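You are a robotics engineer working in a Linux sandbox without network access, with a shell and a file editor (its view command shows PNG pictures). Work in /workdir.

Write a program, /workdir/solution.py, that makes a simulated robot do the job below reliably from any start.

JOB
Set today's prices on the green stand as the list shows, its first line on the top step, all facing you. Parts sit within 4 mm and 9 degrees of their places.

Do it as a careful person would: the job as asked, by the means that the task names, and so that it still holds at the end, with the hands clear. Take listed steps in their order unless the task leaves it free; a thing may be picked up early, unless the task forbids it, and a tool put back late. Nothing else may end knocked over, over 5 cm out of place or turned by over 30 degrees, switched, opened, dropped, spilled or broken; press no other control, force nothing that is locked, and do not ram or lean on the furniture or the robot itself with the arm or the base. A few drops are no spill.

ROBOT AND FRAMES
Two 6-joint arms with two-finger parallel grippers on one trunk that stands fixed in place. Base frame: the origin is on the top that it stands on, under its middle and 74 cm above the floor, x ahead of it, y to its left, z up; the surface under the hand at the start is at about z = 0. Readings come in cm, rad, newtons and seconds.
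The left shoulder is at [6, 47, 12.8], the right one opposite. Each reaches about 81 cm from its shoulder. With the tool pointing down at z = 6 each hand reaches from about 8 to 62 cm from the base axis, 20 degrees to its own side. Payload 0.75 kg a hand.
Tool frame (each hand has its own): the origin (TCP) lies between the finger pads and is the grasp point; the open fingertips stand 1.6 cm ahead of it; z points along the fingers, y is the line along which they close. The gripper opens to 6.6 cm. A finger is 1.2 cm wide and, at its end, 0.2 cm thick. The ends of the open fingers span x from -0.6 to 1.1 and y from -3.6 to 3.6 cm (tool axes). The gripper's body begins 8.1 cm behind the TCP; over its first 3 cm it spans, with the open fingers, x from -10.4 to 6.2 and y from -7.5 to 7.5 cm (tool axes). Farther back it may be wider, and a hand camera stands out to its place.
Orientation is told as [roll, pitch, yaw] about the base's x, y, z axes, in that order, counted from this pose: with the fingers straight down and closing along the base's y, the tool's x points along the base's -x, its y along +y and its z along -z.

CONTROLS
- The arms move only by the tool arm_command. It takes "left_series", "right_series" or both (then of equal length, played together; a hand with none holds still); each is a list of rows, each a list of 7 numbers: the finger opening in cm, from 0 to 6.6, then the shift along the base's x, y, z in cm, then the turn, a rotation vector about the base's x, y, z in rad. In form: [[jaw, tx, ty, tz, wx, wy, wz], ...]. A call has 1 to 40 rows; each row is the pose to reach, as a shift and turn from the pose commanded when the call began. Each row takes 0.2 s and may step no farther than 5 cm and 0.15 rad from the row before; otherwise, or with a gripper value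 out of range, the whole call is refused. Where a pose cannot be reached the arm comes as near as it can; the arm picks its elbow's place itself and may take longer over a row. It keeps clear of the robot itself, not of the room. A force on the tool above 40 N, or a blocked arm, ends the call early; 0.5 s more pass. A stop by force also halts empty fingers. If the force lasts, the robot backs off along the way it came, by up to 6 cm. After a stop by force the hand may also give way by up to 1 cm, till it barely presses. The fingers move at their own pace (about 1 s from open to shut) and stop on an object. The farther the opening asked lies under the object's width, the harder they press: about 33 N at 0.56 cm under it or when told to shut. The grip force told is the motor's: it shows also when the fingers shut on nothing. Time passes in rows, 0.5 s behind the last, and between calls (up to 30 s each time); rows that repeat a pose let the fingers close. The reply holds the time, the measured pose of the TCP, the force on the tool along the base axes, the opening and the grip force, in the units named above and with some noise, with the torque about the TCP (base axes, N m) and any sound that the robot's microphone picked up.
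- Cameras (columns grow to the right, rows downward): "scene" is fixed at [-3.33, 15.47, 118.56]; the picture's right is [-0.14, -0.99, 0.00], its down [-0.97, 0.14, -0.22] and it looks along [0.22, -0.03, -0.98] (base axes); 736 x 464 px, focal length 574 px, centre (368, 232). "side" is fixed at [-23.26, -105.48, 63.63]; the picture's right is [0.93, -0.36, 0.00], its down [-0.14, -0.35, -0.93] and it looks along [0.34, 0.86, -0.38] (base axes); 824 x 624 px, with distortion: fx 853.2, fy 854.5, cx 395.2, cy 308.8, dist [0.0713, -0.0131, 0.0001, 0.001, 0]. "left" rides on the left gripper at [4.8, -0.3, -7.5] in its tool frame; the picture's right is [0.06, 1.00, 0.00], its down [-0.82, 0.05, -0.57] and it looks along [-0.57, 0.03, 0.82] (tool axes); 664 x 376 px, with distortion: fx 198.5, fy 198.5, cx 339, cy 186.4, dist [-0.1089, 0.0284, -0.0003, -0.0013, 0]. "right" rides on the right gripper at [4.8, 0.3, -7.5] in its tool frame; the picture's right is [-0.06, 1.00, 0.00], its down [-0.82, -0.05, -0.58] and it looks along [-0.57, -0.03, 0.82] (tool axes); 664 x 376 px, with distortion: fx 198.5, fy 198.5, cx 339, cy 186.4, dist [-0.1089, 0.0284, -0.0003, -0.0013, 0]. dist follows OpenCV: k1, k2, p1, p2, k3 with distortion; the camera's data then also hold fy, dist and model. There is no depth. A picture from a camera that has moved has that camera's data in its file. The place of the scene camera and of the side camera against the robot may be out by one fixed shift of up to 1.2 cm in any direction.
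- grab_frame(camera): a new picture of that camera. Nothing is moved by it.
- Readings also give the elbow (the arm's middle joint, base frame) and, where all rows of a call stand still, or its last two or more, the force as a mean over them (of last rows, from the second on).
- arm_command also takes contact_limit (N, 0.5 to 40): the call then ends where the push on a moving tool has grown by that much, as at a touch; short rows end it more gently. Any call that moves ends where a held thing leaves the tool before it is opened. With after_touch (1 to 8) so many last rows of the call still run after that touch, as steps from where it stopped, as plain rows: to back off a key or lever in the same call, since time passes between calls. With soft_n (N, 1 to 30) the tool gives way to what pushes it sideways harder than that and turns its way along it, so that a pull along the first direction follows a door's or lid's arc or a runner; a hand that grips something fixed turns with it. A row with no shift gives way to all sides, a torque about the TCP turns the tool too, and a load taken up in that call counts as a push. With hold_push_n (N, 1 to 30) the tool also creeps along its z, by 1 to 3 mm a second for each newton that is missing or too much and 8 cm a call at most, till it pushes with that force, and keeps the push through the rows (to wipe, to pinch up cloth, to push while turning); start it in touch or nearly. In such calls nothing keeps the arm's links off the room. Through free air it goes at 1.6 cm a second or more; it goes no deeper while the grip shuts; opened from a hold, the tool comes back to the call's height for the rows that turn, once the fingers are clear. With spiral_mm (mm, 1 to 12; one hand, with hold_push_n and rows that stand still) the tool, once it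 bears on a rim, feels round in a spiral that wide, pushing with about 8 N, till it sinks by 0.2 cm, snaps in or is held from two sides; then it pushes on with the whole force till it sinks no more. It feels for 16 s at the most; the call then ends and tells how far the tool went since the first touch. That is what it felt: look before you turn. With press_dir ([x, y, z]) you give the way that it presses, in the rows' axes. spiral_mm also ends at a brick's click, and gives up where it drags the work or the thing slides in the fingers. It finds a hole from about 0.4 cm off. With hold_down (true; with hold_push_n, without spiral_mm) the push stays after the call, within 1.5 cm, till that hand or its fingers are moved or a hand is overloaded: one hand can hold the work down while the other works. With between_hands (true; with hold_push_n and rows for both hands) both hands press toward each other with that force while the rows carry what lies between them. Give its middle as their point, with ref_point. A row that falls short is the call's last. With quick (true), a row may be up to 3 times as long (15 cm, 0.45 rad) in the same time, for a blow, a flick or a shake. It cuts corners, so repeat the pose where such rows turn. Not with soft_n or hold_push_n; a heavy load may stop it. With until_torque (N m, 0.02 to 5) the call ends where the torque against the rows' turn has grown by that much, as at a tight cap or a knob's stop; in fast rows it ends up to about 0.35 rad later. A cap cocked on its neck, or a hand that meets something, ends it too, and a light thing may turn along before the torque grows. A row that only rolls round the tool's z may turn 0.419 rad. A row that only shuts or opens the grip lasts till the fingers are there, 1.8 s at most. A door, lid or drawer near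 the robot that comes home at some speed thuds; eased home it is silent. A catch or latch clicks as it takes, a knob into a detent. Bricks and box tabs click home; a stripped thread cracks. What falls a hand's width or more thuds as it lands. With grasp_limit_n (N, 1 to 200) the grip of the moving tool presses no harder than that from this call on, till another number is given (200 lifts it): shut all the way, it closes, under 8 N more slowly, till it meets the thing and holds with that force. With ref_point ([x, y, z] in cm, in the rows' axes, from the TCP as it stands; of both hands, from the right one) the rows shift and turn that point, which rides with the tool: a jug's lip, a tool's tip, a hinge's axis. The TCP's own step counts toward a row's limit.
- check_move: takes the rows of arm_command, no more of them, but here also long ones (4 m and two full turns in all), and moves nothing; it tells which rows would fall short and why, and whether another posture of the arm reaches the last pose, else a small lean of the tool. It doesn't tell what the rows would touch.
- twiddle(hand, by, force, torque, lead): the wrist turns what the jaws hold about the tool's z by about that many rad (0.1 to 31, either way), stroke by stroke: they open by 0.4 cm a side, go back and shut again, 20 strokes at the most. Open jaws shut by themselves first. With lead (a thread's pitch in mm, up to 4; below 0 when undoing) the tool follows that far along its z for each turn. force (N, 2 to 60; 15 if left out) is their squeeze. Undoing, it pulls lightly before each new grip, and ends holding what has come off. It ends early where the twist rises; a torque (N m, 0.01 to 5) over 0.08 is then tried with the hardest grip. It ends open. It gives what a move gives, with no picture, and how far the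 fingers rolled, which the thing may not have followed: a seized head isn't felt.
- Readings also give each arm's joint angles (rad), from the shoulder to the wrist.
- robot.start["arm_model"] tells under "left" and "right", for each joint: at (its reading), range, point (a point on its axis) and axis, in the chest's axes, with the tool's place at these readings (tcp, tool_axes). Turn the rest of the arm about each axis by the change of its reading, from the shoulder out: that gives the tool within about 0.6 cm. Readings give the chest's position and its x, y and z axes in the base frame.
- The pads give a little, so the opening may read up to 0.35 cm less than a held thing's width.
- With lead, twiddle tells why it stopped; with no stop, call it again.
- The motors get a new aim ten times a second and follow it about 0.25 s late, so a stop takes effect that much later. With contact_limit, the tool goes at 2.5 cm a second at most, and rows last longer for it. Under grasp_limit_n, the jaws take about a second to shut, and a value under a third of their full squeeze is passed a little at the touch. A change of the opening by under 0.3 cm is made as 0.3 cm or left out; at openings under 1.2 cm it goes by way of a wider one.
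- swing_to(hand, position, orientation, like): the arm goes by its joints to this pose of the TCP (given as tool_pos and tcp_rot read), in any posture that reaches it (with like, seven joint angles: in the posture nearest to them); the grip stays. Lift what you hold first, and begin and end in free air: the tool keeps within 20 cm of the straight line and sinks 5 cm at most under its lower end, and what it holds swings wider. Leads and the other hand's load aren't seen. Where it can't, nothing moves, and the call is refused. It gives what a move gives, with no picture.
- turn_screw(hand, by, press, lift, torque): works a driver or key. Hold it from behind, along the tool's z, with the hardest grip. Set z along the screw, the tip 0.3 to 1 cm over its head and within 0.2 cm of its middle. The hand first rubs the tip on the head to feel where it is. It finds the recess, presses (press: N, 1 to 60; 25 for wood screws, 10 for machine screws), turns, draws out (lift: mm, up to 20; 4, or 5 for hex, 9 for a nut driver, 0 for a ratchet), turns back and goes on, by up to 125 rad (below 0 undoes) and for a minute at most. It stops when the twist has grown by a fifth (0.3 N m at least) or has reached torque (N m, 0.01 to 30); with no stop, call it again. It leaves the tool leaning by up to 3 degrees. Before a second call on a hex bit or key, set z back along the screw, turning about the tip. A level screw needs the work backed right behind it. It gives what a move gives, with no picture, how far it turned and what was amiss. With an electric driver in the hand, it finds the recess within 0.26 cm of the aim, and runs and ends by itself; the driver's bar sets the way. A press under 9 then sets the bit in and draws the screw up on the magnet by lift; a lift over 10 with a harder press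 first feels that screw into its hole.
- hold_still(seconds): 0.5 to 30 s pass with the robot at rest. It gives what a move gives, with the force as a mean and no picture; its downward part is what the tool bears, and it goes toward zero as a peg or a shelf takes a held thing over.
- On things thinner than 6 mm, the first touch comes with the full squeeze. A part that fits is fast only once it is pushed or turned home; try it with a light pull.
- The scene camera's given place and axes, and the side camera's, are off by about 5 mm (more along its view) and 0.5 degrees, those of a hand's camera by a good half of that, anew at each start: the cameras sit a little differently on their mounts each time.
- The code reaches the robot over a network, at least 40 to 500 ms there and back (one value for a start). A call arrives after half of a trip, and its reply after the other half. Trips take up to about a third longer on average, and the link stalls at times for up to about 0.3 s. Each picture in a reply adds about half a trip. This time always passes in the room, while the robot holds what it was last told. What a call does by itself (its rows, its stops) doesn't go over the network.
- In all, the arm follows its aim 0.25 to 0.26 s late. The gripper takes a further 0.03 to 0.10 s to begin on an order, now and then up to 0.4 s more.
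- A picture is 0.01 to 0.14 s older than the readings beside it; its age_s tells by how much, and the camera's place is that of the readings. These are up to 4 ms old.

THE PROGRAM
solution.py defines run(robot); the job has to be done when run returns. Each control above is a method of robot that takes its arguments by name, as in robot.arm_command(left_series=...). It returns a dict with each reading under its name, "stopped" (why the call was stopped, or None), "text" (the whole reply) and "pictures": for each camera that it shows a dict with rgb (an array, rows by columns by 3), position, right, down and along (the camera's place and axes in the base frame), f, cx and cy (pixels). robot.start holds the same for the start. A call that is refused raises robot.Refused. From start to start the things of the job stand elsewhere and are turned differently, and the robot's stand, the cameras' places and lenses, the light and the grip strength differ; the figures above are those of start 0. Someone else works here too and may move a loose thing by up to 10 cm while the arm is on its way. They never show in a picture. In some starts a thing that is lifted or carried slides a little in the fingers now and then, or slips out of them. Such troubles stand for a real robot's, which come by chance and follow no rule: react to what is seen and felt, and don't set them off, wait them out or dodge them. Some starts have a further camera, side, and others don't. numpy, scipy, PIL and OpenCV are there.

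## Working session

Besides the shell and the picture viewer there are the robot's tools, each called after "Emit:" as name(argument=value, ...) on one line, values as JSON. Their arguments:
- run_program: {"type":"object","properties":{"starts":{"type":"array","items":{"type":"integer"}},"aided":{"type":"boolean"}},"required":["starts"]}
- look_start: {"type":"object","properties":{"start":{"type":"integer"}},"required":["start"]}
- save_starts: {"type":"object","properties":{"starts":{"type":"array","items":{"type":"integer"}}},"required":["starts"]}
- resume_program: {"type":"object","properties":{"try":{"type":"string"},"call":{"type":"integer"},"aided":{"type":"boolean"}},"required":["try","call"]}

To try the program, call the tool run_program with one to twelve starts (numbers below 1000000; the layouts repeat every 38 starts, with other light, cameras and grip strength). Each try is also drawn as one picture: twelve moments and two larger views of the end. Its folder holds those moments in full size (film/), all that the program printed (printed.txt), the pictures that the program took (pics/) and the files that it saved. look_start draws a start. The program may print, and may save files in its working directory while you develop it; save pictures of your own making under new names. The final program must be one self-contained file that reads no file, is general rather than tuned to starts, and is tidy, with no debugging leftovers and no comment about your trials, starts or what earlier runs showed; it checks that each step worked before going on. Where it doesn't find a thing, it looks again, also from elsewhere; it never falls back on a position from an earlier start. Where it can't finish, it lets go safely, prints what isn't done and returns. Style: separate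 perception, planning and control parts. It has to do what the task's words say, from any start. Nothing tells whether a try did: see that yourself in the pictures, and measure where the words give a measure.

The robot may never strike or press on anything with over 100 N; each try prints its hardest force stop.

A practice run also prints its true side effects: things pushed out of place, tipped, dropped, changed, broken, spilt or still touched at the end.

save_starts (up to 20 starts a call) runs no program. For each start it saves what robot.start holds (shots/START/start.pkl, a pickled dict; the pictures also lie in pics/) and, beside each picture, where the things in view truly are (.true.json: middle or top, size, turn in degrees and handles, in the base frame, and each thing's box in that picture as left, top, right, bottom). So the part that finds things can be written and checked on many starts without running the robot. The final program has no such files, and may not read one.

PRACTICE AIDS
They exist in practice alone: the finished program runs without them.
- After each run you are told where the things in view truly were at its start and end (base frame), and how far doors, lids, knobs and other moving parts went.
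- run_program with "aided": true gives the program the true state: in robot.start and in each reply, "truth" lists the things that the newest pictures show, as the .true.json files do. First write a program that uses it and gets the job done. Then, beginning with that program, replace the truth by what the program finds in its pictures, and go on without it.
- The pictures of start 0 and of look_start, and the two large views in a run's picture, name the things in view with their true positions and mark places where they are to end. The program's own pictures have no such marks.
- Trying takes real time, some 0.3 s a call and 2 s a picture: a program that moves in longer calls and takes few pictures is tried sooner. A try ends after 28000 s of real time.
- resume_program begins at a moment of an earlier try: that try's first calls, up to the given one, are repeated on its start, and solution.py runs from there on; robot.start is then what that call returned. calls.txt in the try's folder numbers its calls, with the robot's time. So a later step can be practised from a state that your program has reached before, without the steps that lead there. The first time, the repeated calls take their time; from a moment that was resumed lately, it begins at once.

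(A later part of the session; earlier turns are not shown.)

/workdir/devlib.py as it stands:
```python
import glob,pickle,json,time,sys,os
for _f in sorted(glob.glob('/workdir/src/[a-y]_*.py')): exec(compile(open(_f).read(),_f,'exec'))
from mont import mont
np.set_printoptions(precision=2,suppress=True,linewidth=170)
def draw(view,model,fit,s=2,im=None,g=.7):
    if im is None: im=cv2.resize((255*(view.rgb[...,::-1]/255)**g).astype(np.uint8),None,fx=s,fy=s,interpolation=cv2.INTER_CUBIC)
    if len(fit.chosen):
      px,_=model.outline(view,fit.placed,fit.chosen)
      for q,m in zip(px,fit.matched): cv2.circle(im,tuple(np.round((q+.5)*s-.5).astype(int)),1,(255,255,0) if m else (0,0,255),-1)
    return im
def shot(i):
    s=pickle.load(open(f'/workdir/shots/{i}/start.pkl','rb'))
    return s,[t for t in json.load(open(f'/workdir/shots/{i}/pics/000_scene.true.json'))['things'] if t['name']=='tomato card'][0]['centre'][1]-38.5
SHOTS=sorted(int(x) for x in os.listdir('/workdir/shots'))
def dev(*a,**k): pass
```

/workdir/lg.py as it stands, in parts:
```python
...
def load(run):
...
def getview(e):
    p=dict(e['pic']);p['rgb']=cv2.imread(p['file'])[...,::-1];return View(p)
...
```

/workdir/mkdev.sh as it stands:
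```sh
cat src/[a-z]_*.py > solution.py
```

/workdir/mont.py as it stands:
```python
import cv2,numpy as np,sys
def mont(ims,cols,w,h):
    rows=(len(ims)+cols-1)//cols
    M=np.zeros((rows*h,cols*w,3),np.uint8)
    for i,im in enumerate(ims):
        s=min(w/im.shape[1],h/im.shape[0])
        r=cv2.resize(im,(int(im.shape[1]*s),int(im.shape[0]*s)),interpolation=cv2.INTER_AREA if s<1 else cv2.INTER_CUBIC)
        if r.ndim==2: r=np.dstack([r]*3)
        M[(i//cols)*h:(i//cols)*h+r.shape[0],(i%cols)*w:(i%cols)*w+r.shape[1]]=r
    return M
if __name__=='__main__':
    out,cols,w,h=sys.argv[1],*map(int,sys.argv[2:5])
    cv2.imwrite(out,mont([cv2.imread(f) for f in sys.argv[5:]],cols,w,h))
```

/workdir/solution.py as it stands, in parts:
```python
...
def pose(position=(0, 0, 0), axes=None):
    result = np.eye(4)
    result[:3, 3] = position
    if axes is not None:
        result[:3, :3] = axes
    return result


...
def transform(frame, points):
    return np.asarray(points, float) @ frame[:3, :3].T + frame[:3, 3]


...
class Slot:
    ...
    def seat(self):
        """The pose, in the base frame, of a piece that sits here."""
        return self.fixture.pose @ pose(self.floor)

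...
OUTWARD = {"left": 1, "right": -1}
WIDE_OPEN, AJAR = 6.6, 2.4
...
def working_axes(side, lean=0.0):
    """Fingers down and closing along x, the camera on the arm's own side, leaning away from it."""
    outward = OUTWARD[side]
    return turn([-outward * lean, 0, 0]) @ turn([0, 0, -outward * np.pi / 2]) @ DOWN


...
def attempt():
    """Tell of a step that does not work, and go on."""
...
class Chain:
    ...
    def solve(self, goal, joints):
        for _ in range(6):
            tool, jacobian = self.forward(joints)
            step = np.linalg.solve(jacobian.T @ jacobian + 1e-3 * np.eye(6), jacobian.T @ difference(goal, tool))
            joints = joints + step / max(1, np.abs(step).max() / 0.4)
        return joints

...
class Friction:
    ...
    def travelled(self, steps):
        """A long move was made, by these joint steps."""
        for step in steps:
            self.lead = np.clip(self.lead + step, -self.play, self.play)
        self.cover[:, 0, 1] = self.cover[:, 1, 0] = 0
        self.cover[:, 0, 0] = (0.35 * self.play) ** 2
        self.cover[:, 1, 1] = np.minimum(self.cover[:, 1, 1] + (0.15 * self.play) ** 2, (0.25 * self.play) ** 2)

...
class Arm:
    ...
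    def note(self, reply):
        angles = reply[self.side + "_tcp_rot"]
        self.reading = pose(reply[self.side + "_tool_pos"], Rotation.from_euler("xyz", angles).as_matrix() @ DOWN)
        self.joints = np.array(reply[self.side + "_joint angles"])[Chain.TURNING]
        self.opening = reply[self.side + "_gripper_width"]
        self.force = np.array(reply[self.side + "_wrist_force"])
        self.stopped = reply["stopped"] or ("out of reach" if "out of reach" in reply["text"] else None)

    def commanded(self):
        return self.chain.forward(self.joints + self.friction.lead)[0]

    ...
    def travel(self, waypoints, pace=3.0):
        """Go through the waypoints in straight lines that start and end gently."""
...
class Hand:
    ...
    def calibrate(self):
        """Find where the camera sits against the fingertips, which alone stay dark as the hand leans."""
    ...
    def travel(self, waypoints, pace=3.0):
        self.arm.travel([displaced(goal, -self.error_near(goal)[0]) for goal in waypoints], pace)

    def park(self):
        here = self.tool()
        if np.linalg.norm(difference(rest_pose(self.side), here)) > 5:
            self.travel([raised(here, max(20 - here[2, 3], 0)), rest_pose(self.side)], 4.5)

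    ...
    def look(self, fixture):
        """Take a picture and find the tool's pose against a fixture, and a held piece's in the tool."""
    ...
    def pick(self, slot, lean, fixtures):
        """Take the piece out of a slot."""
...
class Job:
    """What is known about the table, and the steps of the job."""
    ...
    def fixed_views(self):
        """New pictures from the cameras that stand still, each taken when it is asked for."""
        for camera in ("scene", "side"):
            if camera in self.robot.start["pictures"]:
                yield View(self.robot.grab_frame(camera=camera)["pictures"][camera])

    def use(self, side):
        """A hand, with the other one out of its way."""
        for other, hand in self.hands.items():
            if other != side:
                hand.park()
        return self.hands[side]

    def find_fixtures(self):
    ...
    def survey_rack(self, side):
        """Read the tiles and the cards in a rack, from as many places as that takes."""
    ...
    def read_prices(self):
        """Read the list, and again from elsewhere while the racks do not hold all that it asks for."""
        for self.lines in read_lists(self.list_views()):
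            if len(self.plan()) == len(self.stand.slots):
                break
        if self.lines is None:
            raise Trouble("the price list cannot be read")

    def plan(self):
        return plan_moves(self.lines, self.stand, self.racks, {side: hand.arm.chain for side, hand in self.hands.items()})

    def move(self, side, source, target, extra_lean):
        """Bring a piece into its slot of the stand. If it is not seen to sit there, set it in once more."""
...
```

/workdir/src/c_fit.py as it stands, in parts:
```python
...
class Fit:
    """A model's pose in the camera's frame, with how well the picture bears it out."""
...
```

```bash
cd /workdir && cat src/e_read.py src/d_find.py; python sl2.py 012 | cut -c1-200
```

```text
# =============================================================================
# Perception: reading the list, the tiles and the cards
# =============================================================================

FONT = """
..+###+.. ..+##+... ..+###+.. ..+###+.. ....+##+. .#######. ..+####.. +#######+ ..#####.. ..+###+..
.+#####+. .+####... .###+###. .#######. ....###+. .#######. .+######. +#######+ .###+###. .###+##+.
.##+.+##. +#+###... .##+..##+ +##...##. ...+###+. .##...... .##+..#+. ......##. +##...##+ +##..+##.
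+##...##+ ...+##... .++...##+ ......##+ ..+#++#+. .##...... .##...... .....##+. .##...##+ +##...##+
+##...##+ ...+##... .....+##. .....+##. ..##.+#+. +##+##+.. +##.+++.. ....+##.. .##+.+##. +##...##+
+##...##+ ...+##... .....##+. ...+###.. .+#+.+#+. +#######. +#######. ....##+.. ..#####.. +##+.+##+
+##...##+ ...+##... ....##+.. ...+###+. +#+..+#+. .++..+##+ +##+.+##+ ...+##... .###+###. .#######+
+##...##+ ...+##... ..+##+... ......##+ ##+..###. ......### +##...##+ ...##+... +##...##+ ..+++.##+
+##...##+ ...+##... ..##+.... .++...##+ ######### ......##+ +##...##+ ..+##.... +##...##+ ......##.
.##+.+##. ...+##... .###..... +##...##+ +++++###+ +##...##+ .##+..##+ ..+##.... +##...##+ .+#..+##.
.+#####+. .++###++. +###++++. .#######. .....+##. .#######. .+##+###. ..###.... .#######. .######+.
..+###+.. +#######+ +#######+ ..+####.. .....+#+. ..####+.. ..+###+.. ..##+.... ..+####.. ..####+..
"""
GLYPHS = [cv2.resize(np.pad(np.float32([[".+#".index(mark) for mark in row] for row in glyph]), 1), None, fx=2, fy=2)
          for glyph in zip(*(line.split() for line in FONT.strip().splitlines()))]
GLYPH_GRID = np.stack(np.meshgrid(np.arange(-13.5, 14), np.arange(-16.5, 17)), -1) / 24
DIGIT_HEIGHT, DIGIT_MIDDLE, DIGIT_ADVANCE = 3.38, 3.8, 0.785
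LEGIBLE, WELL_READ, CLEAR_LEAD = 0.78, 0.86, 0.04


def darkness(rgb, stroke):
    """How much darker than its ground each pixel is, for marks thinner than stroke pixels."""
    grey = rgb.mean(2) + 2
    return 1 - grey / cv2.blur(cv2.morphologyEx(grey, cv2.MORPH_CLOSE, np.ones((stroke, stroke))), (3, 3))


def read_digit(patch):
    """The digit in a patch sampled on GLYPH_GRID and how well it matches (0 when in doubt)."""
    scores = np.array([cv2.matchTemplate(patch, glyph, cv2.TM_CCOEFF_NORMED).max() for glyph in GLYPHS])
    second, best = np.argsort(scores)[-2:]
    sure = scores[best] > max(LEGIBLE, scores[second] + CLEAR_LEAD)
    return int(best), float(scores[best]) * sure


def hue(colour):
    return float(cv2.cvtColor(np.float32([[colour]]), cv2.COLOR_RGB2HSV)[0, 0, 0])


def hue_gap(first, second):
    """How far apart two colours are on a wheel with one step each to red, orange, yellow, green and violet."""
    first, second = np.interp([hue(first), hue(second)], [0, 24, 50, 100, 290, 360], range(6))
    return abs((first - second + 2.5) % 5 - 2.5)


class Line:
    """One line of the list: its three digits, its picture's colour and where it lies in the view."""

    def __init__(self, digits, score, origin, axes):
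        self.digits, self.score, self.origin, self.axes = digits, score, origin, axes
        self.colour = None


def price_shapes(marked):
    """Groups of three blobs that are spaced like the digits of 0.00 round a point."""
    _, labels, stats, centres = cv2.connectedComponentsWithStats(marked.astype(np.uint8), connectivity=4)
    areas, sizes = stats[:, 4], stats[:, 2:4].max(1)
    for point in np.flatnonzero((areas >= 2) & (areas < 150) & (sizes ** 2 <= 2.5 * areas)):
        apart = np.linalg.norm(centres - centres[point], axis=1)
        near = np.flatnonzero((areas > max(3 * areas[point], 20)) & (sizes < 90) & (apart < 2.5 * sizes))
        for trio in itertools.permutations(near[np.argsort(apart[near])[:6]], 3):
            first, second, third, dot = centres[[*trio, point]] @ [1, 1j]
            if (abs((second - first) / (third - first) - 0.6) < 0.13
                    and abs((dot - first) / (third - first) - (0.3 + 0.19j)) < 0.15):
                yield [np.argwhere(labels == label)[:, ::-1] for label in trio]


def read_price(view, ink, blobs):
    """The line whose price these blobs spell, or None."""
    centres = np.array([blob.mean(0) for blob in blobs])
    for _ in range(3):
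        along = unit(centres[2] - centres[0])
        frame = np.array([along, [-along[1], along[0]]])
        spans = np.array([[(blob @ frame.T).min(0), (blob @ frame.T).max(0)] for blob in blobs])
        centres = spans.mean(1) @ frame
    height = np.median(spans[:, 1, 1] - spans[:, 0, 1]) + 0.6
    right = (centres[2] - centres[0]) / (2.5 * DIGIT_ADVANCE)
    lines = []
    for slant in np.linspace(-0.6, 0.6, 11):
        axes = np.array([right, height * (frame[1] + slant * frame[0])])
        corners = centres[:, None] + np.array([[-0.4, -0.55], [0.4, -0.55], [-0.4, 0.55], [0.4, 0.55]]) @ axes
        readings = (read_digit(view.colours(centre + GLYPH_GRID @ axes, ink)) for centre in centres)
        legible = list(itertools.takewhile(lambda reading: reading[1] > 0, readings))
        if len(legible) == 3 and view.shows(corners, 0).all():
            digits, scores = zip(*legible)
            lines.append(Line(digits, sum(scores), centres[0], axes))
    return max(lines, key=lambda line: line.score, default=None)


def read_icon(view, line):
    """The colour of the first picture to the left of a line's price, against white paper; or None."""
    grid = np.stack(np.meshgrid(np.arange(0, -13, -0.05), np.arange(-0.9, 0.91, 0.05)), -1)
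    strip = view.colours(line.origin + grid @ line.axes) * view.shows(line.origin + grid @ line.axes, 0)[..., None]
    paper = np.percentile(strip[:, :30].reshape(-1, 3), 80, axis=0)
    vivid = np.linalg.norm(chroma(strip) - chroma(paper), axis=2)
    coloured = (vivid > 0.55).astype(np.uint8)
    disc = cv2.getStructuringElement(cv2.MORPH_ELLIPSE, (7, 7))
    patches = cv2.morphologyEx(cv2.morphologyEx(coloured, cv2.MORPH_OPEN, disc), cv2.MORPH_CLOSE, disc, iterations=2)
    _, labels, stats, centres = cv2.connectedComponentsWithStats(patches)
    for label in 1 + np.argsort(centres[1:, 0]):
        blob = (labels == label).astype(np.uint8)
        if stats[label, 4] < 80 or abs(centres[label, 1] - len(strip) / 2) > 12:
            continue
        around = (cv2.dilate(blob, disc, iterations=2) > cv2.dilate(coloured, disc))
        if around.any() and np.mean(strip[around].mean(1) > 0.5 * paper.mean()) > 0.8:
            richest = (blob > 0) & (vivid >= np.median(vivid[blob > 0]))
            return np.median(strip[richest], axis=0) * np.array(PAPER) / paper
        return None


def read_lines(view):
    """The lines of the price list that a view shows, from first to last."""
    view = view.straightened()
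    ink = darkness(view.rgb, 15)
    found = [read_price(view, ink, blobs) for level in (0.3, 0.45, 0.6) for blobs in price_shapes(ink > level)]
    lines = []
    for line in sorted(filter(None, found), key=lambda line: -line.score):
        if all(np.linalg.norm(line.origin - other.origin) > np.linalg.norm(other.axes[1]) for other in lines):
            line.colour = read_icon(view, line)
            lines.append(line)
    dev("list", lines=str([(l.digits, round(float(l.score) / 3, 2), None if l.colour is None else round(hue(l.colour))) for l in lines]))  # DEV
    return sorted(lines, key=lambda line: line.origin @ lines[0].axes[1])


def read_lists(views):
    """Whole readings of the list, as the views give them. A picture that one view lacks may come from another."""
    lines, colours = [], {}
    for seen in map(read_lines, views):
        colours.update({line.digits: line.colour for line in seen if line.colour is not None})
        lines = seen if len(seen) == STEPS else lines
        for line in lines:
            if line.colour is None and sum(other.digits == line.digits for other in lines) == 1:
                line.colour = colours.get(line.digits)
        if lines and all(line.colour is not None for line in lines):
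            yield lines


def read_tile(view, placed):
    """The digit on a tile at this pose in the camera's frame, and how well it matches."""
    across, down = np.moveaxis(GLYPH_GRID * DIGIT_HEIGHT, -1, 0)
    face = np.stack([np.full_like(across, -PIECE_THICKNESS / 2), -across, DIGIT_MIDDLE - down], -1)
    pixels = view.project(transform(placed, face))
    facing = -unit(inverse(placed)[:3, 3] - [0, 0, DIGIT_MIDDLE])[0]
    if facing < 0.17 or view.shows(pixels, 0).mean() < 0.93:
        return None, 0.0
    return read_digit(darkness(view.colours(pixels), 11))


def bare_colour(view, fixture):
    """The colour that the tops of a fixture's steps have in a view."""
    placed = inverse(view.pose) @ fixture.pose
    spots = np.array([slot.mouth + [x, y, 0] for slot in fixture.slots for x in (-1.1, 1.1) for y in (-1.5, 0, 1.5)])
    eye = inverse(placed)[:3, 3]
    in_sight = fixture.model().cast(eye, unit(spots - eye))[0] > np.linalg.norm(spots - eye, axis=1) - 0.1
    return view.median_colour(transform(placed, spots[in_sight]))


def read_slot(view, slot):
    """Note what a view shows in a rack's slot: a tile by its digit, a card by the colour of its rim."""
    placed = inverse(view.pose) @ slot.seat()
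    known = slot.piece.legibility if slot.piece else 0.0
    if slot.width == TILE_WIDTH:
        digit, legibility = read_tile(view, placed)
        if legibility > known:
            slot.piece = Piece(TILE_WIDTH, digit=digit, legibility=legibility)
        return
    eye = inverse(placed)[:3, 3] - [0, 0, PIECE_HEIGHT]
    colour, wood = view.median_colour(transform(placed, Piece(CARD_WIDTH).top())), bare_colour(view, slot.fixture)
    if known or colour is None or wood is None or abs(eye[0]) > 0.5 * eye[2]:
        return
    unlike_rack = np.linalg.norm(chroma(colour) - np.linspace(chroma(WHITE), chroma(wood), 10), axis=1).min()
    dev("rim", colour=colour, apart=float(unlike_rack), row=slot.row, name=slot.fixture.name)  # DEV
    slot.piece, slot.trust = Piece(CARD_WIDTH, colour, legibility=1.0) if unlike_rack > 0.17 else None, 1.0

# =============================================================================
# Perception: the fingers and the fixtures
# =============================================================================

FINGER_OUTLINE = (((1.313, 1.243, -1.0), (0.776, 0.18, 1.6), 14),
                  ((0.776, -0.015, 1.6), (-0.19, -0.015, 1.6), 6),
                  ((-0.19, -0.015, 1.6), (-1.825, 0.424, -3.0), 14))
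FINGER_HULLS = (((0.78, 0, 1.6), (-0.2, 0, 1.6), (0.78, 0.2, 1.6), (1.8, 2.2, -3.2), (1.6, 0.35, -3.2),
                 (-1.8, 0.42, -3), (-2, 0.5, -7), (1.5, 0.5, -7), (-1.5, 2.6, -7)),
                ((2.6, 1.2, -3.6), (2.6, 2.9, -3.6), (2.6, 2.9, -5), (2, 5, -7), (2, 0.6, -7), (0, 4, -4)))


def finger_points(points, opening, sign):
    return (np.array(points, float) + [0, opening / 2, 0]) * [1, sign, 1]


class FingerOutline(Model):
    """The dark fingertips as the hand's own camera sees them, in the tool frame."""

    def __init__(self, opening):
        points, tangents = [], []
        for sign, (first, last, count) in itertools.product((-1, 1), FINGER_OUTLINE):
            first, last = finger_points([first, last], opening, sign)
            points.extend(first + np.linspace(0.12, 0.88, count)[:, None] * (last - first))
            tangents.extend([sign * unit(last - first)] * count)
        self.points, self.tangents = np.array(points), np.array(tangents)
        self.owners, self.trust = np.zeros(len(points), int), np.ones(1)

    def edges(self, view, placed):
        return np.arange(len(self.points)), np.ones((len(self.points), 3))


def chroma(colours):
    """Two numbers for a colour that do not change with its brightness."""
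    logs = np.log(np.asarray(colours, np.float32) + 8)
    return np.stack([logs[..., 0] - logs[..., 1], logs[..., 2] - logs[..., 1]], -1)


def find_fixture(view, fixture):
    """Search the table for a fixture by its colour, then by its edges: (pose, share of edges found)."""
    seen_from = inverse(view.pose)
    xs, ys = np.arange(8.0, 48.0), np.arange(-52.0, 53.0)
    places = np.stack(np.meshgrid(xs, ys, [0.0], indexing="ij"), -1).reshape(-1, 3)
    table = view.project(transform(seen_from, places))
    table = table[view.shows(table)]
    if len(table) < 100:
        return None, 0.0
    cast = np.median(chroma(view.colours(table[None])[0]), 0) - chroma(TABLE)
    wanted = chroma(fixture.colour)
    tolerance = 0.6 * np.linalg.norm(wanted - chroma(TABLE))
    distance = np.linalg.norm(chroma(cv2.GaussianBlur(view.rgb, (0, 0), 1)) - cast - wanted, axis=2)
    likeness = np.exp(-(distance / tolerance) ** 4).astype(np.float32)

    inner = np.array([(x, y, high[2]) for low, high, *_ in fixture.steps
                      for x in np.linspace(low[0] + 0.7, high[0] - 0.7, 3)
                      for y in np.linspace(low[1] + 0.7, high[1] - 0.7, 7)])
    half = inner.max(0) + [2.2, 2.2, 0]
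    rim = np.array([(a * half[0], b * half[1], (a + 1) / 2 * half[2])
                    for a in np.linspace(-1, 1, 7) for b in np.linspace(-1, 1, 7) if max(abs(a), abs(b)) == 1])
    candidates = []
    for yaw in np.radians(np.arange(-30, 31, 6)):
        axes = turn([0, 0, yaw])
        pixels = view.project(transform(seen_from, places[:, None] + np.vstack([inner, rim]) @ axes.T))
        values = view.colours(pixels, likeness) * view.shows(pixels)
        score = values[:, :len(inner)].mean(1) - 0.7 * values[:, len(inner):].mean(1)
        grid = score.reshape(len(xs), len(ys))
        for index in np.flatnonzero((grid >= cv2.dilate(grid, np.ones((5, 5)))) & (grid > 0.12)):
            candidates.append((score[index], pose(places[index], axes)))
    candidates.sort(key=lambda item: -item[0])

    model, best, tried = fixture.model(), None, []
    for _, guess in candidates:
        if len(tried) < 8 and all(np.linalg.norm(guess[:3, 3] - other) > 2.5 for other in tried):
            tried.append(guess[:3, 3])
            fit = fit_model(view, model, seen_from @ guess, np.zeros(3), [3, 3, 0.7, 0.02, 0.02, 0.15], 16)
            if best is None or fit.count * fit.share > best.count * best.share:
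                best = fit
    if best is None or best.count < 80:
        return None, 0.0
    found, eye = view.pose @ best.placed, view.pose[:3, 3]
    on_table = eye + (found[:3, 3] - eye) * eye[2] / (eye[2] - found[2, 3])
    return pose(on_table, turn([0, 0, turn_vector(found[:3, :3])[2]])), best.share

start17 160:r01 L6 28 0(-0.0 -0.1 -0.0 0) 6(0.0 -0.1 0.0 4) 20(0.0 -0.1 0.0 -5)
start17 1108:l22 L9 6 0(0.0 -0.1 0.2 0)
start18 691:l10 L12 8 0(-0.1 0.1 -0.2 4) 1(0.0 0.1 -0.3 -4)
start18 784:r20 L33 11 0(-0.0 -0.0 -0.2 3) 1(0.0 -0.1 -0.2 -3)
start18 892:r21 L18 16 0(0.0 0.0 -0.4 -0)
start18 1222:r32 L12 7 0(-0.1 0.1 -0.5 -0)
start19 710:l10 L12 19 0(-0.0 -0.1 -0.8 5) 1(-0.0 -0.2 -0.7 -4) 18(0.0 -0.2 -0.7 -7)
start22 1020:l22 L6 6 0(0.0 -0.0 0.2 1)
start25 1158:l22 L6 6 0(-0.1 0.0 0.2 0)
start27 232:l02 L6 8 0(-0.0 0.1 -0.3 1)
start27 922:l22 L6 7 0(-0.0 -0.1 0.3 1)
start29 488:r12 L15 9 0(0.1 -0.0 -0.4 -0)
start29 873:r20 L45 15 0(0.0 -0.1 -0.3 5) 1(-0.0 -0.1 -0.3 -3)
start39 350:l02 L6 12 0(-0.0 -0.0 -0.3 0) 2(-0.0 0.0 -0.7 -1)
start39 777:l10 L12 8 0(-0.1 0.0 0.0 -0) 3(0.0 0.0 -0.3 4) 4(-0.0 0.1 -0.2 -4)
start39 1447:l30 L12 8 0(-0.1 -0.0 -0.1 3) 1(-0.0 -0.0 -0.2 -2)
start61 41:r00 L39 17 0(-0.0 -0.8 0.3 -0) 3(-0.0 -0.9 -0.5 -4)
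start61 396:l02 L6 10 0(0.0 -0.0 0.1 0) 1(-0.0 -0.0 -0.2 0)
start61 1133:l21 L10 7 0(-0.1 -0.1 -0.5 1)
```

```bash
cd /workdir && cat show.py; python show.py 2 664 376 012_start61:959 012_start18:1335; python - <<'E'
from lg import *
for r,i,nm in (('012_start61',959,[21,-11.5]),('012_start18',1335,[21,31.5])):
    L=load(r)
    for j in (i,i+1,i+7):
        for t in L[j][1]['reply']['truth']:
            if 'centre' in t and np.linalg.norm(np.array(t['centre'][:2])-nm)<2: print(r,j,t)
E
```

```text
"""show.py cols w h RUN:i ... -> raw pictures"""
from lg import *
C={};ims=[]
for a in sys.argv[4:]:
    r,i=a.split(':');L=C.setdefault(r,None) or load(r);C[r]=L
    ims.append(draw(getview(L[int(i)][1]),None,Fit(None),1,g=.8))
cv2.imwrite('v/a.png',mont(ims,*map(int,sys.argv[1:4])))
012_start61 959 {'name': 'number one tile', 'centre': [21.0, -11.4, 5.0], 'size': [4.0, 0.5, 6.0], 'yaw': -90.0, 'tilt': 20, 'foot_top_z': [1.5, 8.5]}
012_start61 960 {'name': 'number one tile', 'centre': [21.0, -11.4, 5.0], 'size': [4.0, 0.5, 6.0], 'yaw': -90.0, 'tilt': 20, 'foot_top_z': [1.5, 8.5]}
012_start61 966 {'name': 'number one tile', 'centre': [21.0, -11.4, 5.0], 'size': [4.0, 0.5, 6.0], 'yaw': -90.0, 'tilt': 20, 'foot_top_z': [1.5, 8.5]}
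012_start18 1335 {'name': 'number one tile', 'centre': [21.0, 31.5, 4.5], 'size': [4.0, 0.5, 6.0], 'yaw': -89.0, 'tilt': 0, 'foot_top_z': [1.5, 7.5]}
012_start18 1336 {'name': 'number one tile', 'centre': [21.0, 31.5, 4.5], 'size': [4.0, 0.5, 6.0], 'yaw': -89.0, 'tilt': 0, 'foot_top_z': [1.5, 7.5]}
012_start18 1342 {'name': 'number one tile', 'centre': [21.0, 31.5, 4.5], 'size': [4.0, 0.5, 6.0], 'yaw': -89.0, 'tilt': 0, 'foot_top_z': [1.5, 7.5]}
```

View /workdir/v/a.png

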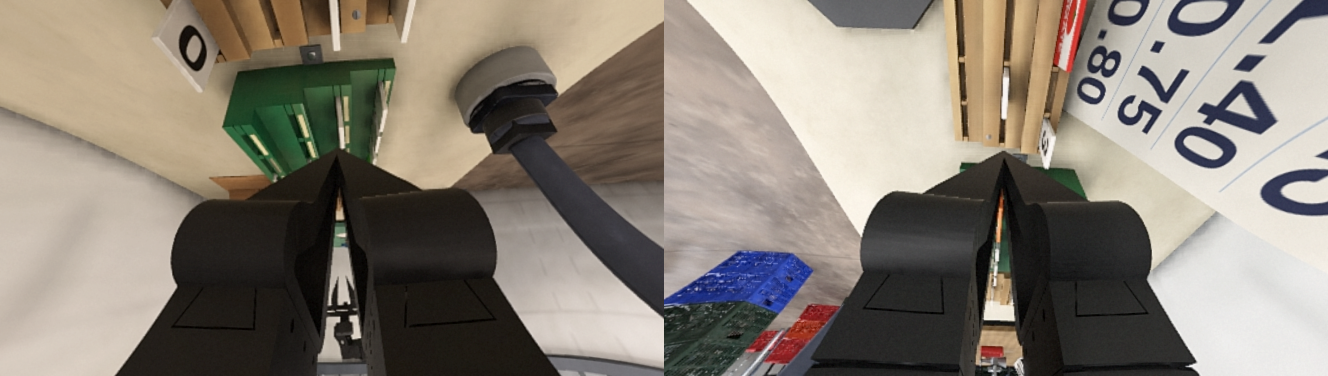

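```bash
cd /workdir && cp -r src src_bak2 && cat devlib.py && mkdir -p exp && cat > exp/drop.py <<'E'

def _exp(robot):
    job = Job(robot); rng = np.random.default_rng(int(abs(robot.start["left_tool_pos"][0]) * 1000 + abs(robot.start["right_tool_pos"][1]) * 100))
    job.find_fixtures()
    for hand in job.hands.values(): hand.calibrate()
    for side in ("right", "left"): job.survey_rack(side)
    job.read_prices()
    list(job.fixed_views())
    for _ in range(rng.integers(0, 9)):
        job.move(*job.plan()[0], 0.0)
    slots = [(s, sl) for s, r in job.racks.items() for sl in rng.permutation(r.slots) if sl.piece]
    truth = robot.grab_frame(camera="scene")["truth"]; bad = []
    for side, slot in slots:
        c = transform(slot.seat(), [0, 0, 3])
        if min(np.linalg.norm(t["centre"] - c) for t in robot.start["truth"] if "centre" in t) > 2.3: continue
        if any(abs(b[0] - c[0]) < 6 and abs(b[1] - c[1]) < 4 for b in bad): continue
        with attempt():
            hand = job.use(side); piece = slot.piece
            hand.pick(slot, np.radians(rng.choice([6, 12, 18, 30])), job.fixtures)
            here = hand.arm.commanded(); zs = [0.84, 2.95, 5.7, 8.4, 10.5, 11.4, 11.4]; k = int(rng.integers(1, 4))
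            hand.arm.note(robot.arm_command(**{side + "_series": [[0.0 if i < k else 1.3, 0, 0, z, 0, 0, 0] for i, z in enumerate(zs)]}))
            hand.arm.friction.travelled([hand.arm.joints - hand.arm.chain.solve(here, hand.arm.joints)])
            hand.piece = None; hand.arm.jaw = WIDE_OPEN
            dev("drop", side=side, slot=(slot.row, slot.column), piece=piece, k=k, seat=slot.seat(), fixtures=[(f.name, f.pose, [None if s.piece is None else (s.piece.width, s.piece.colour, s.trust) for s in f.slots]) for f in job.fixtures])
            for x, y, z, lean in ((0, 1, 14, 0), (-8, 0, 13, 0), (-4, 4, 11, 0.3), (3, -2, 14, -0.15)):
                with attempt():
                    hand.travel([slot.seat() @ pose([x, y * OUTWARD[side], z], working_axes(side, lean))], 4.5)
                    hand.look(slot.fixture)
            truth = [e for k_, e in _LOG if k_ == "grab_frame"][-1]["reply"]["truth"]
            bad += [t["centre"] for t in truth if t.get("tilt", 0) > 8]
            slot.piece, slot.trust = piece, 0.0
    for hand in job.hands.values(): hand.park()
    list(job.fixed_views())
_run = _exp
E
cat src/[a-z]_*.py exp/drop.py > solution.py; python -c "import solution"
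```

```text
import glob,pickle,json,time,sys,os
for _f in sorted(glob.glob('/workdir/src/[a-y]_*.py')): exec(compile(open(_f).read(),_f,'exec'))
from mont import mont
np.set_printoptions(precision=2,suppress=True,linewidth=170)
def draw(view,model,fit,s=2,im=None,g=.7):
    if im is None: im=cv2.resize((255*(view.rgb[...,::-1]/255)**g).astype(np.uint8),None,fx=s,fy=s,interpolation=cv2.INTER_CUBIC)
    if len(fit.chosen):
      px,_=model.outline(view,fit.placed,fit.chosen)
      for q,m in zip(px,fit.matched): cv2.circle(im,tuple(np.round((q+.5)*s-.5).astype(int)),1,(255,255,0) if m else (0,0,255),-1)
    return im
def shot(i):
    s=pickle.load(open(f'/workdir/shots/{i}/start.pkl','rb'))
    return s,[t for t in json.load(open(f'/workdir/shots/{i}/pics/000_scene.true.json'))['things'] if t['name']=='tomato card'][0]['centre'][1]-38.5
SHOTS=sorted(int(x) for x in os.listdir('/workdir/shots'))
def dev(*a,**k): pass
```

Emit:
run_program(starts=[28,30,32,33,34,35], aided=true)

```text
start 28: the program ran to its end; ended at 390 s after 294 calls; force stops 0; side effects: none; picture: runs/013_start28/film.png
truly, at the start (base frame, cm): tomato card middle [26.2, 38.5, 5.7], turned -90.0 degrees; number one tile middle [21.0, 31.5, 4.5], turned -90.0 degrees; number two tile middle [15.8, -16.5, 3.3], turned -90.0 degrees; number five tile middle [21.0, 26.5, 4.5], turned -90.0 degrees; aubergine card middle [26.2, -28.5, 5.7], turned -90.0 degrees; number one tile middle [21.0, -16.5, 4.5], turned -90.0 degrees; number four tile middle [15.8, 31.5, 3.3], turned -90.0 degrees; number zero tile middle [15.8, 26.5, 3.3], turned -90.0 degrees; carrot card middle [21.0, 38.5, 4.5], turned -90.0 degrees; number zero tile middle [15.8, -21.5, 3.3], turned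 -90.0 degrees; number seven tile middle [31.4, -21.5, 6.9], turned -90.0 degrees; number five tile middle [26.2, -16.5, 5.7], turned -90.0 degrees; lime card middle [21.0, -28.5, 4.5], turned -90.0 degrees; number zero tile middle [26.2, -21.5, 5.7], turned -90.0 degrees; number eight tile middle [26.2, 31.5, 5.7], turned -90.0 degrees; number zero tile middle [31.4, -16.5, 6.9], turned -90.0 degrees
truly, at the end (base frame, cm): tomato card middle [26.2, 38.5, 5.7], turned -90.0 degrees; number one tile middle [21.6, 24.7, 4.5], turned -10.0 degrees; number two tile middle [15.8, -16.5, 3.3], turned -90.0 degrees; number five tile middle [20.6, 26.4, 4.5], turned -90.0 degrees; aubergine card middle [26.6, -28.6, 5.7], turned -90.0 degrees; number one tile middle [20.6, -16.6, 4.5], turned -90.0 degrees; number four tile middle [16.2, 31.6, 3.3], turned -90.0 degrees; number zero tile middle [15.8, 26.5, 3.3], turned -90.0 degrees; carrot card middle [21.4, 38.6, 4.5], turned -90.0 degrees; number zero tile middle [16.2, -21.6, 3.3], turned -90.0 degrees; number seven tile middle [31.6, -21.4, 6.9], turned -90.0 degrees; number five tile middle [26.2, -16.5, 5.7], turned -90.0 degrees; lime card middle [16.2, 13.5, 3.4], turned -90.0 degrees; number zero tile middle [16.2, 5.5, 3.4], turned -90.0 degrees; number eight tile middle [16.2, 0.0, 3.4], turned -90.0 degrees; number zero tile middle [31.0, -16.5, 6.9], turned -90.0 degrees
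cpu 20

start 30: the program ran to its end; ended at 660 s after 394 calls; force stops 0; side effects: none; picture: runs/013_start30/film.png
truly, at the start (base frame, cm): tomato card middle [26.2, 38.5, 5.7], turned -90.0 degrees; number one tile middle [21.0, 31.5, 4.5], turned -90.0 degrees; number two tile middle [15.8, -16.5, 3.3], turned -90.0 degrees; number five tile middle [21.0, 26.5, 4.5], turned -90.0 degrees; aubergine card middle [26.2, -28.5, 5.7], turned -90.0 degrees; number one tile middle [21.0, -16.5, 4.5], turned -90.0 degrees; number four tile middle [15.8, 31.5, 3.3], turned -90.0 degrees; number zero tile middle [15.8, 26.5, 3.3], turned -90.0 degrees; carrot card middle [21.0, 38.5, 4.5], turned -90.0 degrees; number zero tile middle [15.8, -21.5, 3.3], turned -90.0 degrees; number seven tile middle [31.4, -21.5, 6.9], turned -90.0 degrees; number five tile middle [26.2, -16.5, 5.7], turned -90.0 degrees; lime card middle [21.0, -28.5, 4.5], turned -90.0 degrees; number zero tile middle [26.2, -21.5, 5.7], turned -90.0 degrees; number eight tile middle [26.2, 31.5, 5.7], turned -90.0 degrees; number zero tile middle [31.4, -16.5, 6.9], turned -90.0 degrees
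truly, at the end (base frame, cm): tomato card middle [25.4, 39.2, 4.1], turned -155.0 degrees; number one tile middle [21.4, 31.6, 4.5], turned -90.0 degrees; number two tile middle [15.8, -16.5, 3.3], turned -90.0 degrees; number five tile middle [21.4, -5.2, 5.6], turned -90.0 degrees; aubergine card middle [26.2, -28.5, 5.7], turned -90.0 degrees; number one tile middle [20.6, -16.5, 4.5], turned -90.0 degrees; number four tile middle [15.4, 31.4, 3.3], turned -90.0 degrees; number zero tile middle [21.4, 5.6, 5.6], turned -90.0 degrees; carrot card middle [21.4, 13.6, 5.6], turned -90.0 degrees; number zero tile middle [16.2, -5.2, 3.4], turned -90.0 degrees; number seven tile middle [21.4, -0.2, 5.6], turned -90.0 degrees; number five tile middle [25.1, -15.4, 4.1], turned -123.0 degrees; lime card middle [16.1, 13.6, 3.4], turned -90.0 degrees; number zero tile middle [16.2, 5.6, 3.4], turned -90.0 degrees; number eight tile middle [16.2, -0.1, 3.4], turned -90.0 degrees; number zero tile middle [31.8, -16.6, 6.9], turned -90.0 degrees
cpu 35

start 32: the program ran to its end; ended at 482 s after 337 calls; force stops 0; side effects: none; picture: runs/013_start32/film.png
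truly, at the start (base frame, cm): tomato card middle [26.2, 38.5, 5.7], turned -90.0 degrees; number one tile middle [21.0, 31.5, 4.5], turned -90.0 degrees; number two tile middle [15.8, -16.5, 3.3], turned -90.0 degrees; number five tile middle [21.0, 26.5, 4.5], turned -90.0 degrees; aubergine card middle [26.2, -28.5, 5.7], turned -90.0 degrees; number one tile middle [21.0, -16.5, 4.5], turned -90.0 degrees; number four tile middle [15.8, 31.5, 3.3], turned -90.0 degrees; number zero tile middle [15.8, 26.5, 3.3], turned -90.0 degrees; carrot card middle [21.0, 38.5, 4.5], turned -90.0 degrees; number zero tile middle [15.8, -21.5, 3.3], turned -90.0 degrees; number seven tile middle [31.4, -21.5, 6.9], turned -90.0 degrees; number five tile middle [26.2, -16.5, 5.7], turned -90.0 degrees; lime card middle [21.0, -28.5, 4.5], turned -90.0 degrees; number zero tile middle [26.2, -21.5, 5.7], turned -90.0 degrees; number eight tile middle [26.2, 31.5, 5.7], turned -90.0 degrees; number zero tile middle [31.4, -16.5, 6.9], turned -90.0 degrees
truly, at the end (base frame, cm): tomato card middle [26.6, 38.5, 5.7], turned -90.0 degrees; number one tile middle [20.8, 31.4, 4.5], turned -90.0 degrees; number two tile middle [10.5, -13.9, 0.3], turned -152.0 degrees; number five tile middle [20.6, 26.5, 4.5], turned -90.0 degrees; aubergine card middle [25.8, -28.5, 5.7], turned -90.0 degrees; number one tile middle [20.5, -15.7, 5.0], turned -95.0 degrees; number four tile middle [15.7, 31.4, 3.3], turned -90.0 degrees; number zero tile middle [15.8, 26.5, 3.3], turned -90.0 degrees; carrot card middle [21.0, 38.5, 4.5], turned -90.0 degrees; number zero tile middle [11.6, -20.6, 1.0], turned -87.0 degrees; number seven tile middle [31.8, -21.6, 6.9], turned -90.0 degrees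; number five tile middle [26.2, -16.6, 5.7], turned -90.0 degrees; lime card middle [16.2, 13.5, 3.4], turned -90.0 degrees; number zero tile middle [24.7, -21.3, 4.1], turned -94.0 degrees; number eight tile middle [26.6, 31.5, 5.7], turned -90.0 degrees; number zero tile middle [31.0, -16.4, 6.9], turned -90.0 degrees
cpu 27

start 33: the program ran to its end; ended at 372 s after 270 calls; force stops 0; side effects: none; picture: runs/013_start33/film.png
truly, at the start (base frame, cm): tomato card middle [26.2, 38.5, 5.7], turned -90.0 degrees; number one tile middle [21.0, 31.5, 4.5], turned -90.0 degrees; number two tile middle [15.8, -16.5, 3.3], turned -90.0 degrees; number five tile middle [21.0, 26.5, 4.5], turned -90.0 degrees; aubergine card middle [26.2, -28.5, 5.7], turned -90.0 degrees; number one tile middle [21.0, -16.5, 4.5], turned -90.0 degrees; number four tile middle [15.8, 31.5, 3.3], turned -90.0 degrees; number zero tile middle [15.8, 26.5, 3.3], turned -90.0 degrees; carrot card middle [21.0, 38.5, 4.5], turned -90.0 degrees; number zero tile middle [15.8, -21.5, 3.3], turned -90.0 degrees; number seven tile middle [31.4, -21.5, 6.9], turned -90.0 degrees; number five tile middle [26.2, -16.5, 5.7], turned -90.0 degrees; lime card middle [21.0, -28.5, 4.5], turned -90.0 degrees; number zero tile middle [26.2, -21.5, 5.7], turned -90.0 degrees; number eight tile middle [26.2, 31.5, 5.7], turned -90.0 degrees; number zero tile middle [31.4, -16.5, 6.9], turned -90.0 degrees
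truly, at the end (base frame, cm): tomato card middle [26.2, 38.5, 5.7], turned -90.0 degrees; number one tile middle [21.5, 31.8, 4.9], turned -87.0 degrees; number two tile middle [15.8, -20.9, 3.0], turned 90.0 degrees; number five tile middle [15.3, 26.5, 1.7], turned -93.0 degrees; aubergine card middle [25.8, -28.6, 5.7], turned -90.0 degrees; number one tile middle [21.0, -16.5, 4.5], turned -90.0 degrees; number four tile middle [15.8, 31.5, 3.3], turned -90.0 degrees; number zero tile middle [11.0, 25.9, 0.3], turned -91.0 degrees; carrot card middle [20.6, 38.6, 4.5], turned -90.0 degrees; number zero tile middle [15.5, -28.1, 1.7], turned 8.0 degrees; number seven tile middle [31.4, -21.4, 6.9], turned -89.0 degrees; number five tile middle [26.6, -17.1, 4.7], turned -90.0 degrees; lime card middle [16.2, 13.5, 3.4], turned -90.0 degrees; number zero tile middle [16.2, 5.5, 3.4], turned -90.0 degrees; number eight tile middle [26.2, 31.5, 5.7], turned -90.0 degrees; number zero tile middle [31.8, -16.4, 6.9], turned -90.0 degrees
cpu 18

start 34: the program ran to its end; ended at 659 s after 385 calls; force stops 0; side effects: none; picture: runs/013_start34/film.png
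truly, at the start (base frame, cm): tomato card middle [26.2, 38.5, 5.7], turned -90.0 degrees; number one tile middle [21.0, 31.5, 4.5], turned -90.0 degrees; number two tile middle [15.8, -16.5, 3.3], turned -90.0 degrees; number five tile middle [21.0, 26.5, 4.5], turned -90.0 degrees; aubergine card middle [26.2, -28.5, 5.7], turned -90.0 degrees; number one tile middle [21.0, -16.5, 4.5], turned -90.0 degrees; number four tile middle [15.8, 31.5, 3.3], turned -90.0 degrees; number zero tile middle [15.8, 26.5, 3.3], turned -90.0 degrees; carrot card middle [21.0, 38.5, 4.5], turned -90.0 degrees; number zero tile middle [15.8, -21.5, 3.3], turned -90.0 degrees; number seven tile middle [31.4, -21.5, 6.9], turned -90.0 degrees; number five tile middle [26.2, -16.5, 5.7], turned -90.0 degrees; lime card middle [21.0, -28.5, 4.5], turned -90.0 degrees; number zero tile middle [26.2, -21.5, 5.7], turned -90.0 degrees; number eight tile middle [26.2, 31.5, 5.7], turned -90.0 degrees; number zero tile middle [31.4, -16.5, 6.9], turned -90.0 degrees
truly, at the end (base frame, cm): tomato card middle [25.8, 38.4, 5.7], turned -90.0 degrees; number one tile middle [22.3, 28.2, 3.5], turned -180.0 degrees; number two tile middle [15.0, -22.5, 1.7], turned -145.0 degrees; number five tile middle [21.4, -5.3, 5.6], turned -90.0 degrees; aubergine card middle [25.8, -28.6, 5.7], turned -90.0 degrees; number one tile middle [21.0, -16.5, 4.5], turned -90.0 degrees; number four tile middle [15.8, 35.7, 3.0], turned 90.0 degrees; number zero tile middle [17.1, 27.9, 2.3], turned 0.0 degrees; carrot card middle [19.8, 37.9, 2.9], turned -86.0 degrees; number zero tile middle [16.0, -5.4, 3.4], turned -90.0 degrees; number seven tile middle [21.4, -0.1, 5.6], turned -90.0 degrees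; number five tile middle [26.2, -16.5, 5.7], turned -90.0 degrees; lime card middle [16.2, 13.4, 3.4], turned -90.0 degrees; number zero tile middle [16.2, 5.5, 3.4], turned -90.0 degrees; number eight tile middle [16.0, 0.0, 3.4], turned -90.0 degrees; number zero tile middle [31.0, -16.4, 6.9], turned -90.0 degrees
cpu 26

start 35: the program ran to its end; ended at 546 s after 385 calls; force stops 0; side effects: none; picture: runs/013_start35/film.png
truly, at the start (base frame, cm): tomato card middle [26.2, 38.5, 5.7], turned -90.0 degrees; number one tile middle [21.0, 31.5, 4.5], turned -90.0 degrees; number two tile middle [15.8, -16.5, 3.3], turned -90.0 degrees; number five tile middle [21.0, 26.5, 4.5], turned -90.0 degrees; aubergine card middle [26.2, -28.5, 5.7], turned -90.0 degrees; number one tile middle [21.0, -16.5, 4.5], turned -90.0 degrees; number four tile middle [15.8, 31.5, 3.3], turned -90.0 degrees; number zero tile middle [15.8, 26.5, 3.3], turned -90.0 degrees; carrot card middle [21.0, 38.5, 4.5], turned -90.0 degrees; number zero tile middle [15.8, -21.5, 3.3], turned -90.0 degrees; number seven tile middle [31.4, -21.5, 6.9], turned -90.0 degrees; number five tile middle [26.2, -16.5, 5.7], turned -90.0 degrees; lime card middle [21.0, -28.5, 4.5], turned -90.0 degrees; number zero tile middle [26.2, -21.5, 5.7], turned -90.0 degrees; number eight tile middle [26.2, 31.5, 5.7], turned -90.0 degrees; number zero tile middle [31.4, -16.5, 6.9], turned -90.0 degrees
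truly, at the end (base frame, cm): tomato card middle [26.2, 38.3, 6.2], turned -90.0 degrees; number one tile middle [20.6, 31.4, 4.5], turned -90.0 degrees; number two tile middle [16.2, -16.5, 3.3], turned -90.0 degrees; number five tile middle [21.5, -5.2, 5.6], turned -90.0 degrees; aubergine card middle [20.4, -38.1, 0.3], turned -90.0 degrees; number one tile middle [21.1, -16.6, 4.5], turned -90.0 degrees; number four tile middle [15.8, 31.6, 3.3], turned -90.0 degrees; number zero tile middle [15.8, 26.7, 3.7], turned -90.0 degrees; carrot card middle [21.4, 38.5, 4.5], turned -90.0 degrees; number zero tile middle [16.2, -5.3, 3.4], turned -90.0 degrees; number seven tile middle [21.4, -0.1, 5.6], turned -90.0 degrees; number five tile middle [26.2, -16.3, 5.7], turned -90.0 degrees; lime card middle [16.2, 13.5, 3.4], turned -90.0 degrees; number zero tile middle [16.2, 5.6, 3.4], turned -90.0 degrees; number eight tile middle [16.2, -0.1, 3.4], turned -90.0 degrees; number zero tile middle [36.7, -20.3, 0.3], turned 25.0 degrees
cpu 26
```

```bash
cd /workdir && sh mkdev.sh && cat > mkdrops.py <<'E'
"""collect drop samples -> v/drops.pkl"""
from lg import *
import __main__, types
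mod=types.ModuleType('solution');mod.Piece=Piece;sys.modules['solution']=mod
out=[]
for r in sys.argv[1:]:
 for d in sorted(glob.glob(f'/workdir/runs/{r}*')):
  L=load(os.path.basename(d));T0=[t for t in L[0][1]['reply']['truth']]
  for i,(k,e) in enumerate(L):
    if k=='grab_frame': tr=e['reply'].get('truth',[])
    if k=='gripped': cur=None
    if k=='drop':
        before=tr;cur=dict(key=f"{os.path.basename(d)}:{i}",**{a:b for a,b in e.items() if a!='pic'},views=[],truth=[],before=tr);out.append(cur)
    if k=='look' and out and 'cur' in dir() and cur and e['opening']>6:
        cur['views'].append((i,e['pic'],e['tool']@e['mount'],e['mount'],e['fit']['count'],e['fit']['share']))
        cur['truth']+=[t for t in tr if 'centre' in t and t not in cur['truth']]
for m in out:
    c=transform(m['seat'],[0,0,3]);b=min(m['before'],key=lambda t:np.linalg.norm(t.get('centre',[0,0,0])-c))
    cand=[t for t in m['truth'] if t['name']==b['name']] if np.linalg.norm(b['centre']-c)<2.3 else []
    m['t']=t=min(cand,key=lambda t:np.linalg.norm(t['centre']-c),default=None)
    print(m['key'][9:],m['side'][0],m['slot'],'k',m['k'],len(m['views']),t and ((np.array(t['centre'])-b['centre']).round(1).tolist(),t['yaw']+90,t['tilt']),end=' | ')
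pickle.dump(out,open('v/drops.pkl','wb'))
E
python mkdrops.py 013
```

```text
28:356 l (1, 0) k 1 4 ([-0.4, -0.1, 0.0], 0.0, 10) | 28:393 l (1, 2) k 3 4 ([0.5, 0.1, 0.0], 0.0, 10) | 28:430 l (1, 1) k 2 4 ([0.6, -6.9, 0.0], 80.0, 90) | 28:467 l (0, 1) k 1 4 ([0.4, 0.1, 0.0], 0.0, 10) | 28:505 r (3, 0) k 1 4 ([-0.3, 0.0, 0.0], 0.0, 10) | 28:542 r (2, 2) k 3 4 ([0.5, -0.1, 0.0], 0.0, 10) | 28:579 r (0, 1) k 2 4 ([0.3, -0.1, 0.0], 0.0, 10) | 28:616 r (1, 0) k 2 4 ([-0.4, -0.1, 0.0], 0.0, 10) | 28:653 r (3, 1) k 2 4 ([0.3, 0.1, 0.0], 0.0, 3) | 30:852 l (2, 2) k 3 4 ([-0.7, 0.7, -1.6], -65.0, 90) | 30:889 l (0, 1) k 1 4 ([-0.4, -0.1, 0.0], 0.0, 10) | 30:926 l (1, 1) k 1 4 ([0.5, 0.1, 0.0], 0.0, 10) | 30:964 r (2, 0) k 3 4 ([-1.2, 1.1, -1.6], -33.0, 90) | 30:1011 r (3, 0) k 2 4 ([0.4, -0.1, 0.0], 0.0, 10) | 32:200 l (0, 1) k 1 4 ([-0.1, -0.1, 0.0], 0.0, 0) | 32:237 l (1, 0) k 2 4 ([-0.3, 0.0, 0.0], 0.0, 10) | 32:274 l (2, 2) k 1 4 ([0.3, 0.0, 0.0], 0.0, 10) | 32:311 l (1, 1) k 2 4 ([-0.2, -0.2, 0.0], 0.0, 3) | 32:353 l (2, 1) k 1 4 ([0.3, 0.0, 0.0], 0.0, 10) | 32:391 r (2, 0) k 1 4 ([0.1, -0.1, 0.0], 0.0, 0) | 32:428 r (3, 1) k 2 4 ([0.5, 0.0, 0.0], 0.0, 10) | 32:465 r (3, 0) k 2 4 ([-0.3, 0.0, 0.0], 0.0, 10) | 32:502 r (2, 2) k 2 4 ([-0.3, 0.0, 0.0], 0.0, 10) | 32:539 r (0, 1) k 2 4 ([-4.1, 0.9, -2.3], 4.0, 104) | 32:576 r (0, 0) k 3 4 ([-5.2, 2.6, -3.0], -62.0, 90) | 32:618 r (1, 0) k 2 4 ([-0.6, 0.8, 0.5], -5.0, 30) | 32:660 r (2, 1) k 3 4 ([-1.5, 0.2, -1.6], -4.0, 90) | 33:322 l (0, 0) k 2 4 ([-3.8, -0.5, -2.2], 0.0, 106) | 33:359 l (1, 1) k 3 4 ([0.6, 0.3, 0.4], 3.0, 20) | 33:406 l (1, 0) k 3 4 ([-5.2, -0.1, -2.4], -4.0, 106) | 33:444 r (3, 1) k 1 4 ([0.2, 0.1, 0.0], 1.0, 2) | 33:481 r (2, 2) k 3 4 ([-0.4, -0.1, 0.0], 0.0, 10) | 33:518 r (2, 0) k 3 4 ([0.8, -0.6, -0.9], 0.0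, 75) | 33:555 r (0, 1) k 3 4 ([-0.4, -6.6, -1.6], 98.0, 90) | 33:597 r (0, 0) k 3 4 ([0.0, -4.4, -0.3], 180.0, 105) | 34:621 l (1, 2) k 3 4 ([-1.2, -0.6, -1.6], 4.0, 90) | 34:658 l (1, 1) k 3 4 ([1.2, -3.3, -1.0], 270.0, 90) | 34:695 l (2, 2) k 2 4 ([-0.3, -0.1, 0.0], 0.0, 10) | 34:732 l (0, 1) k 1 4 ([0.1, 4.2, -0.3], 180.0, 106) | 34:769 l (0, 0) k 2 4 ([1.4, 1.4, -1.0], 90.0, 90) | 34:807 r (0, 0) k 3 4 ([-0.8, -6.0, -1.6], -55.0, 90) | 34:844 r (3, 0) k 3 4 ([-0.4, 0.1, 0.0], 0.0, 10) | 34:881 r (2, 2) k 2 4 ([-0.5, -0.1, 0.0], 0.0, 10) | 34:918 r (1, 0) k 2 4 ([-0.1, 0.0, 0.0], 0.0, 0) | 35:623 l (0, 0) k 3 4 ([-0.1, 0.2, 0.4], 0.0, 18) | 35:660 l (1, 1) k 3 4 ([-0.3, -0.1, 0.0], 0.0, 10) | 35:697 l (2, 2) k 3 4 ([0.0, -0.2, 0.5], 0.0, 8) | 35:734 l (1, 2) k 2 4 ([0.4, 0.0, 0.0], 0.0, 10) | 35:772 r (2, 2) k 3 4 ([-5.8, -9.6, -5.4], 0.0, 90) | 35:814 r (1, 0) k 3 4 ([0.2, -0.1, 0.0], 0.0, 0) | 35:851 r (2, 0) k 1 4 ([0.1, 0.2, 0.0], 0.0, 1) | 35:888 r (0, 0) k 2 4 ([0.3, 0.0, 0.0], 0.0, 10) | 35:925 r (3, 0) k 2 4 ([5.2, -3.9, -6.6], 115.0, 90) | 
```

```bash
cd /workdir && cat > t32.py <<'E'
from lg import *
D=pickle.load(open('v/drops.pkl','rb'));ims=[]
for m in D:
    if m['key'][9:] in sys.argv[1:]:
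        for i,pic,*_ in m['views']: ims.append(draw(getview(dict(pic=pic)),None,Fit(None),1,g=1)[:260,120:560])
cv2.imwrite('v/a.png',mont(ims,4,440,260))
E
python t32.py 28:430 30:852 32:576 32:618 34:769
```

```text
(no output)
```

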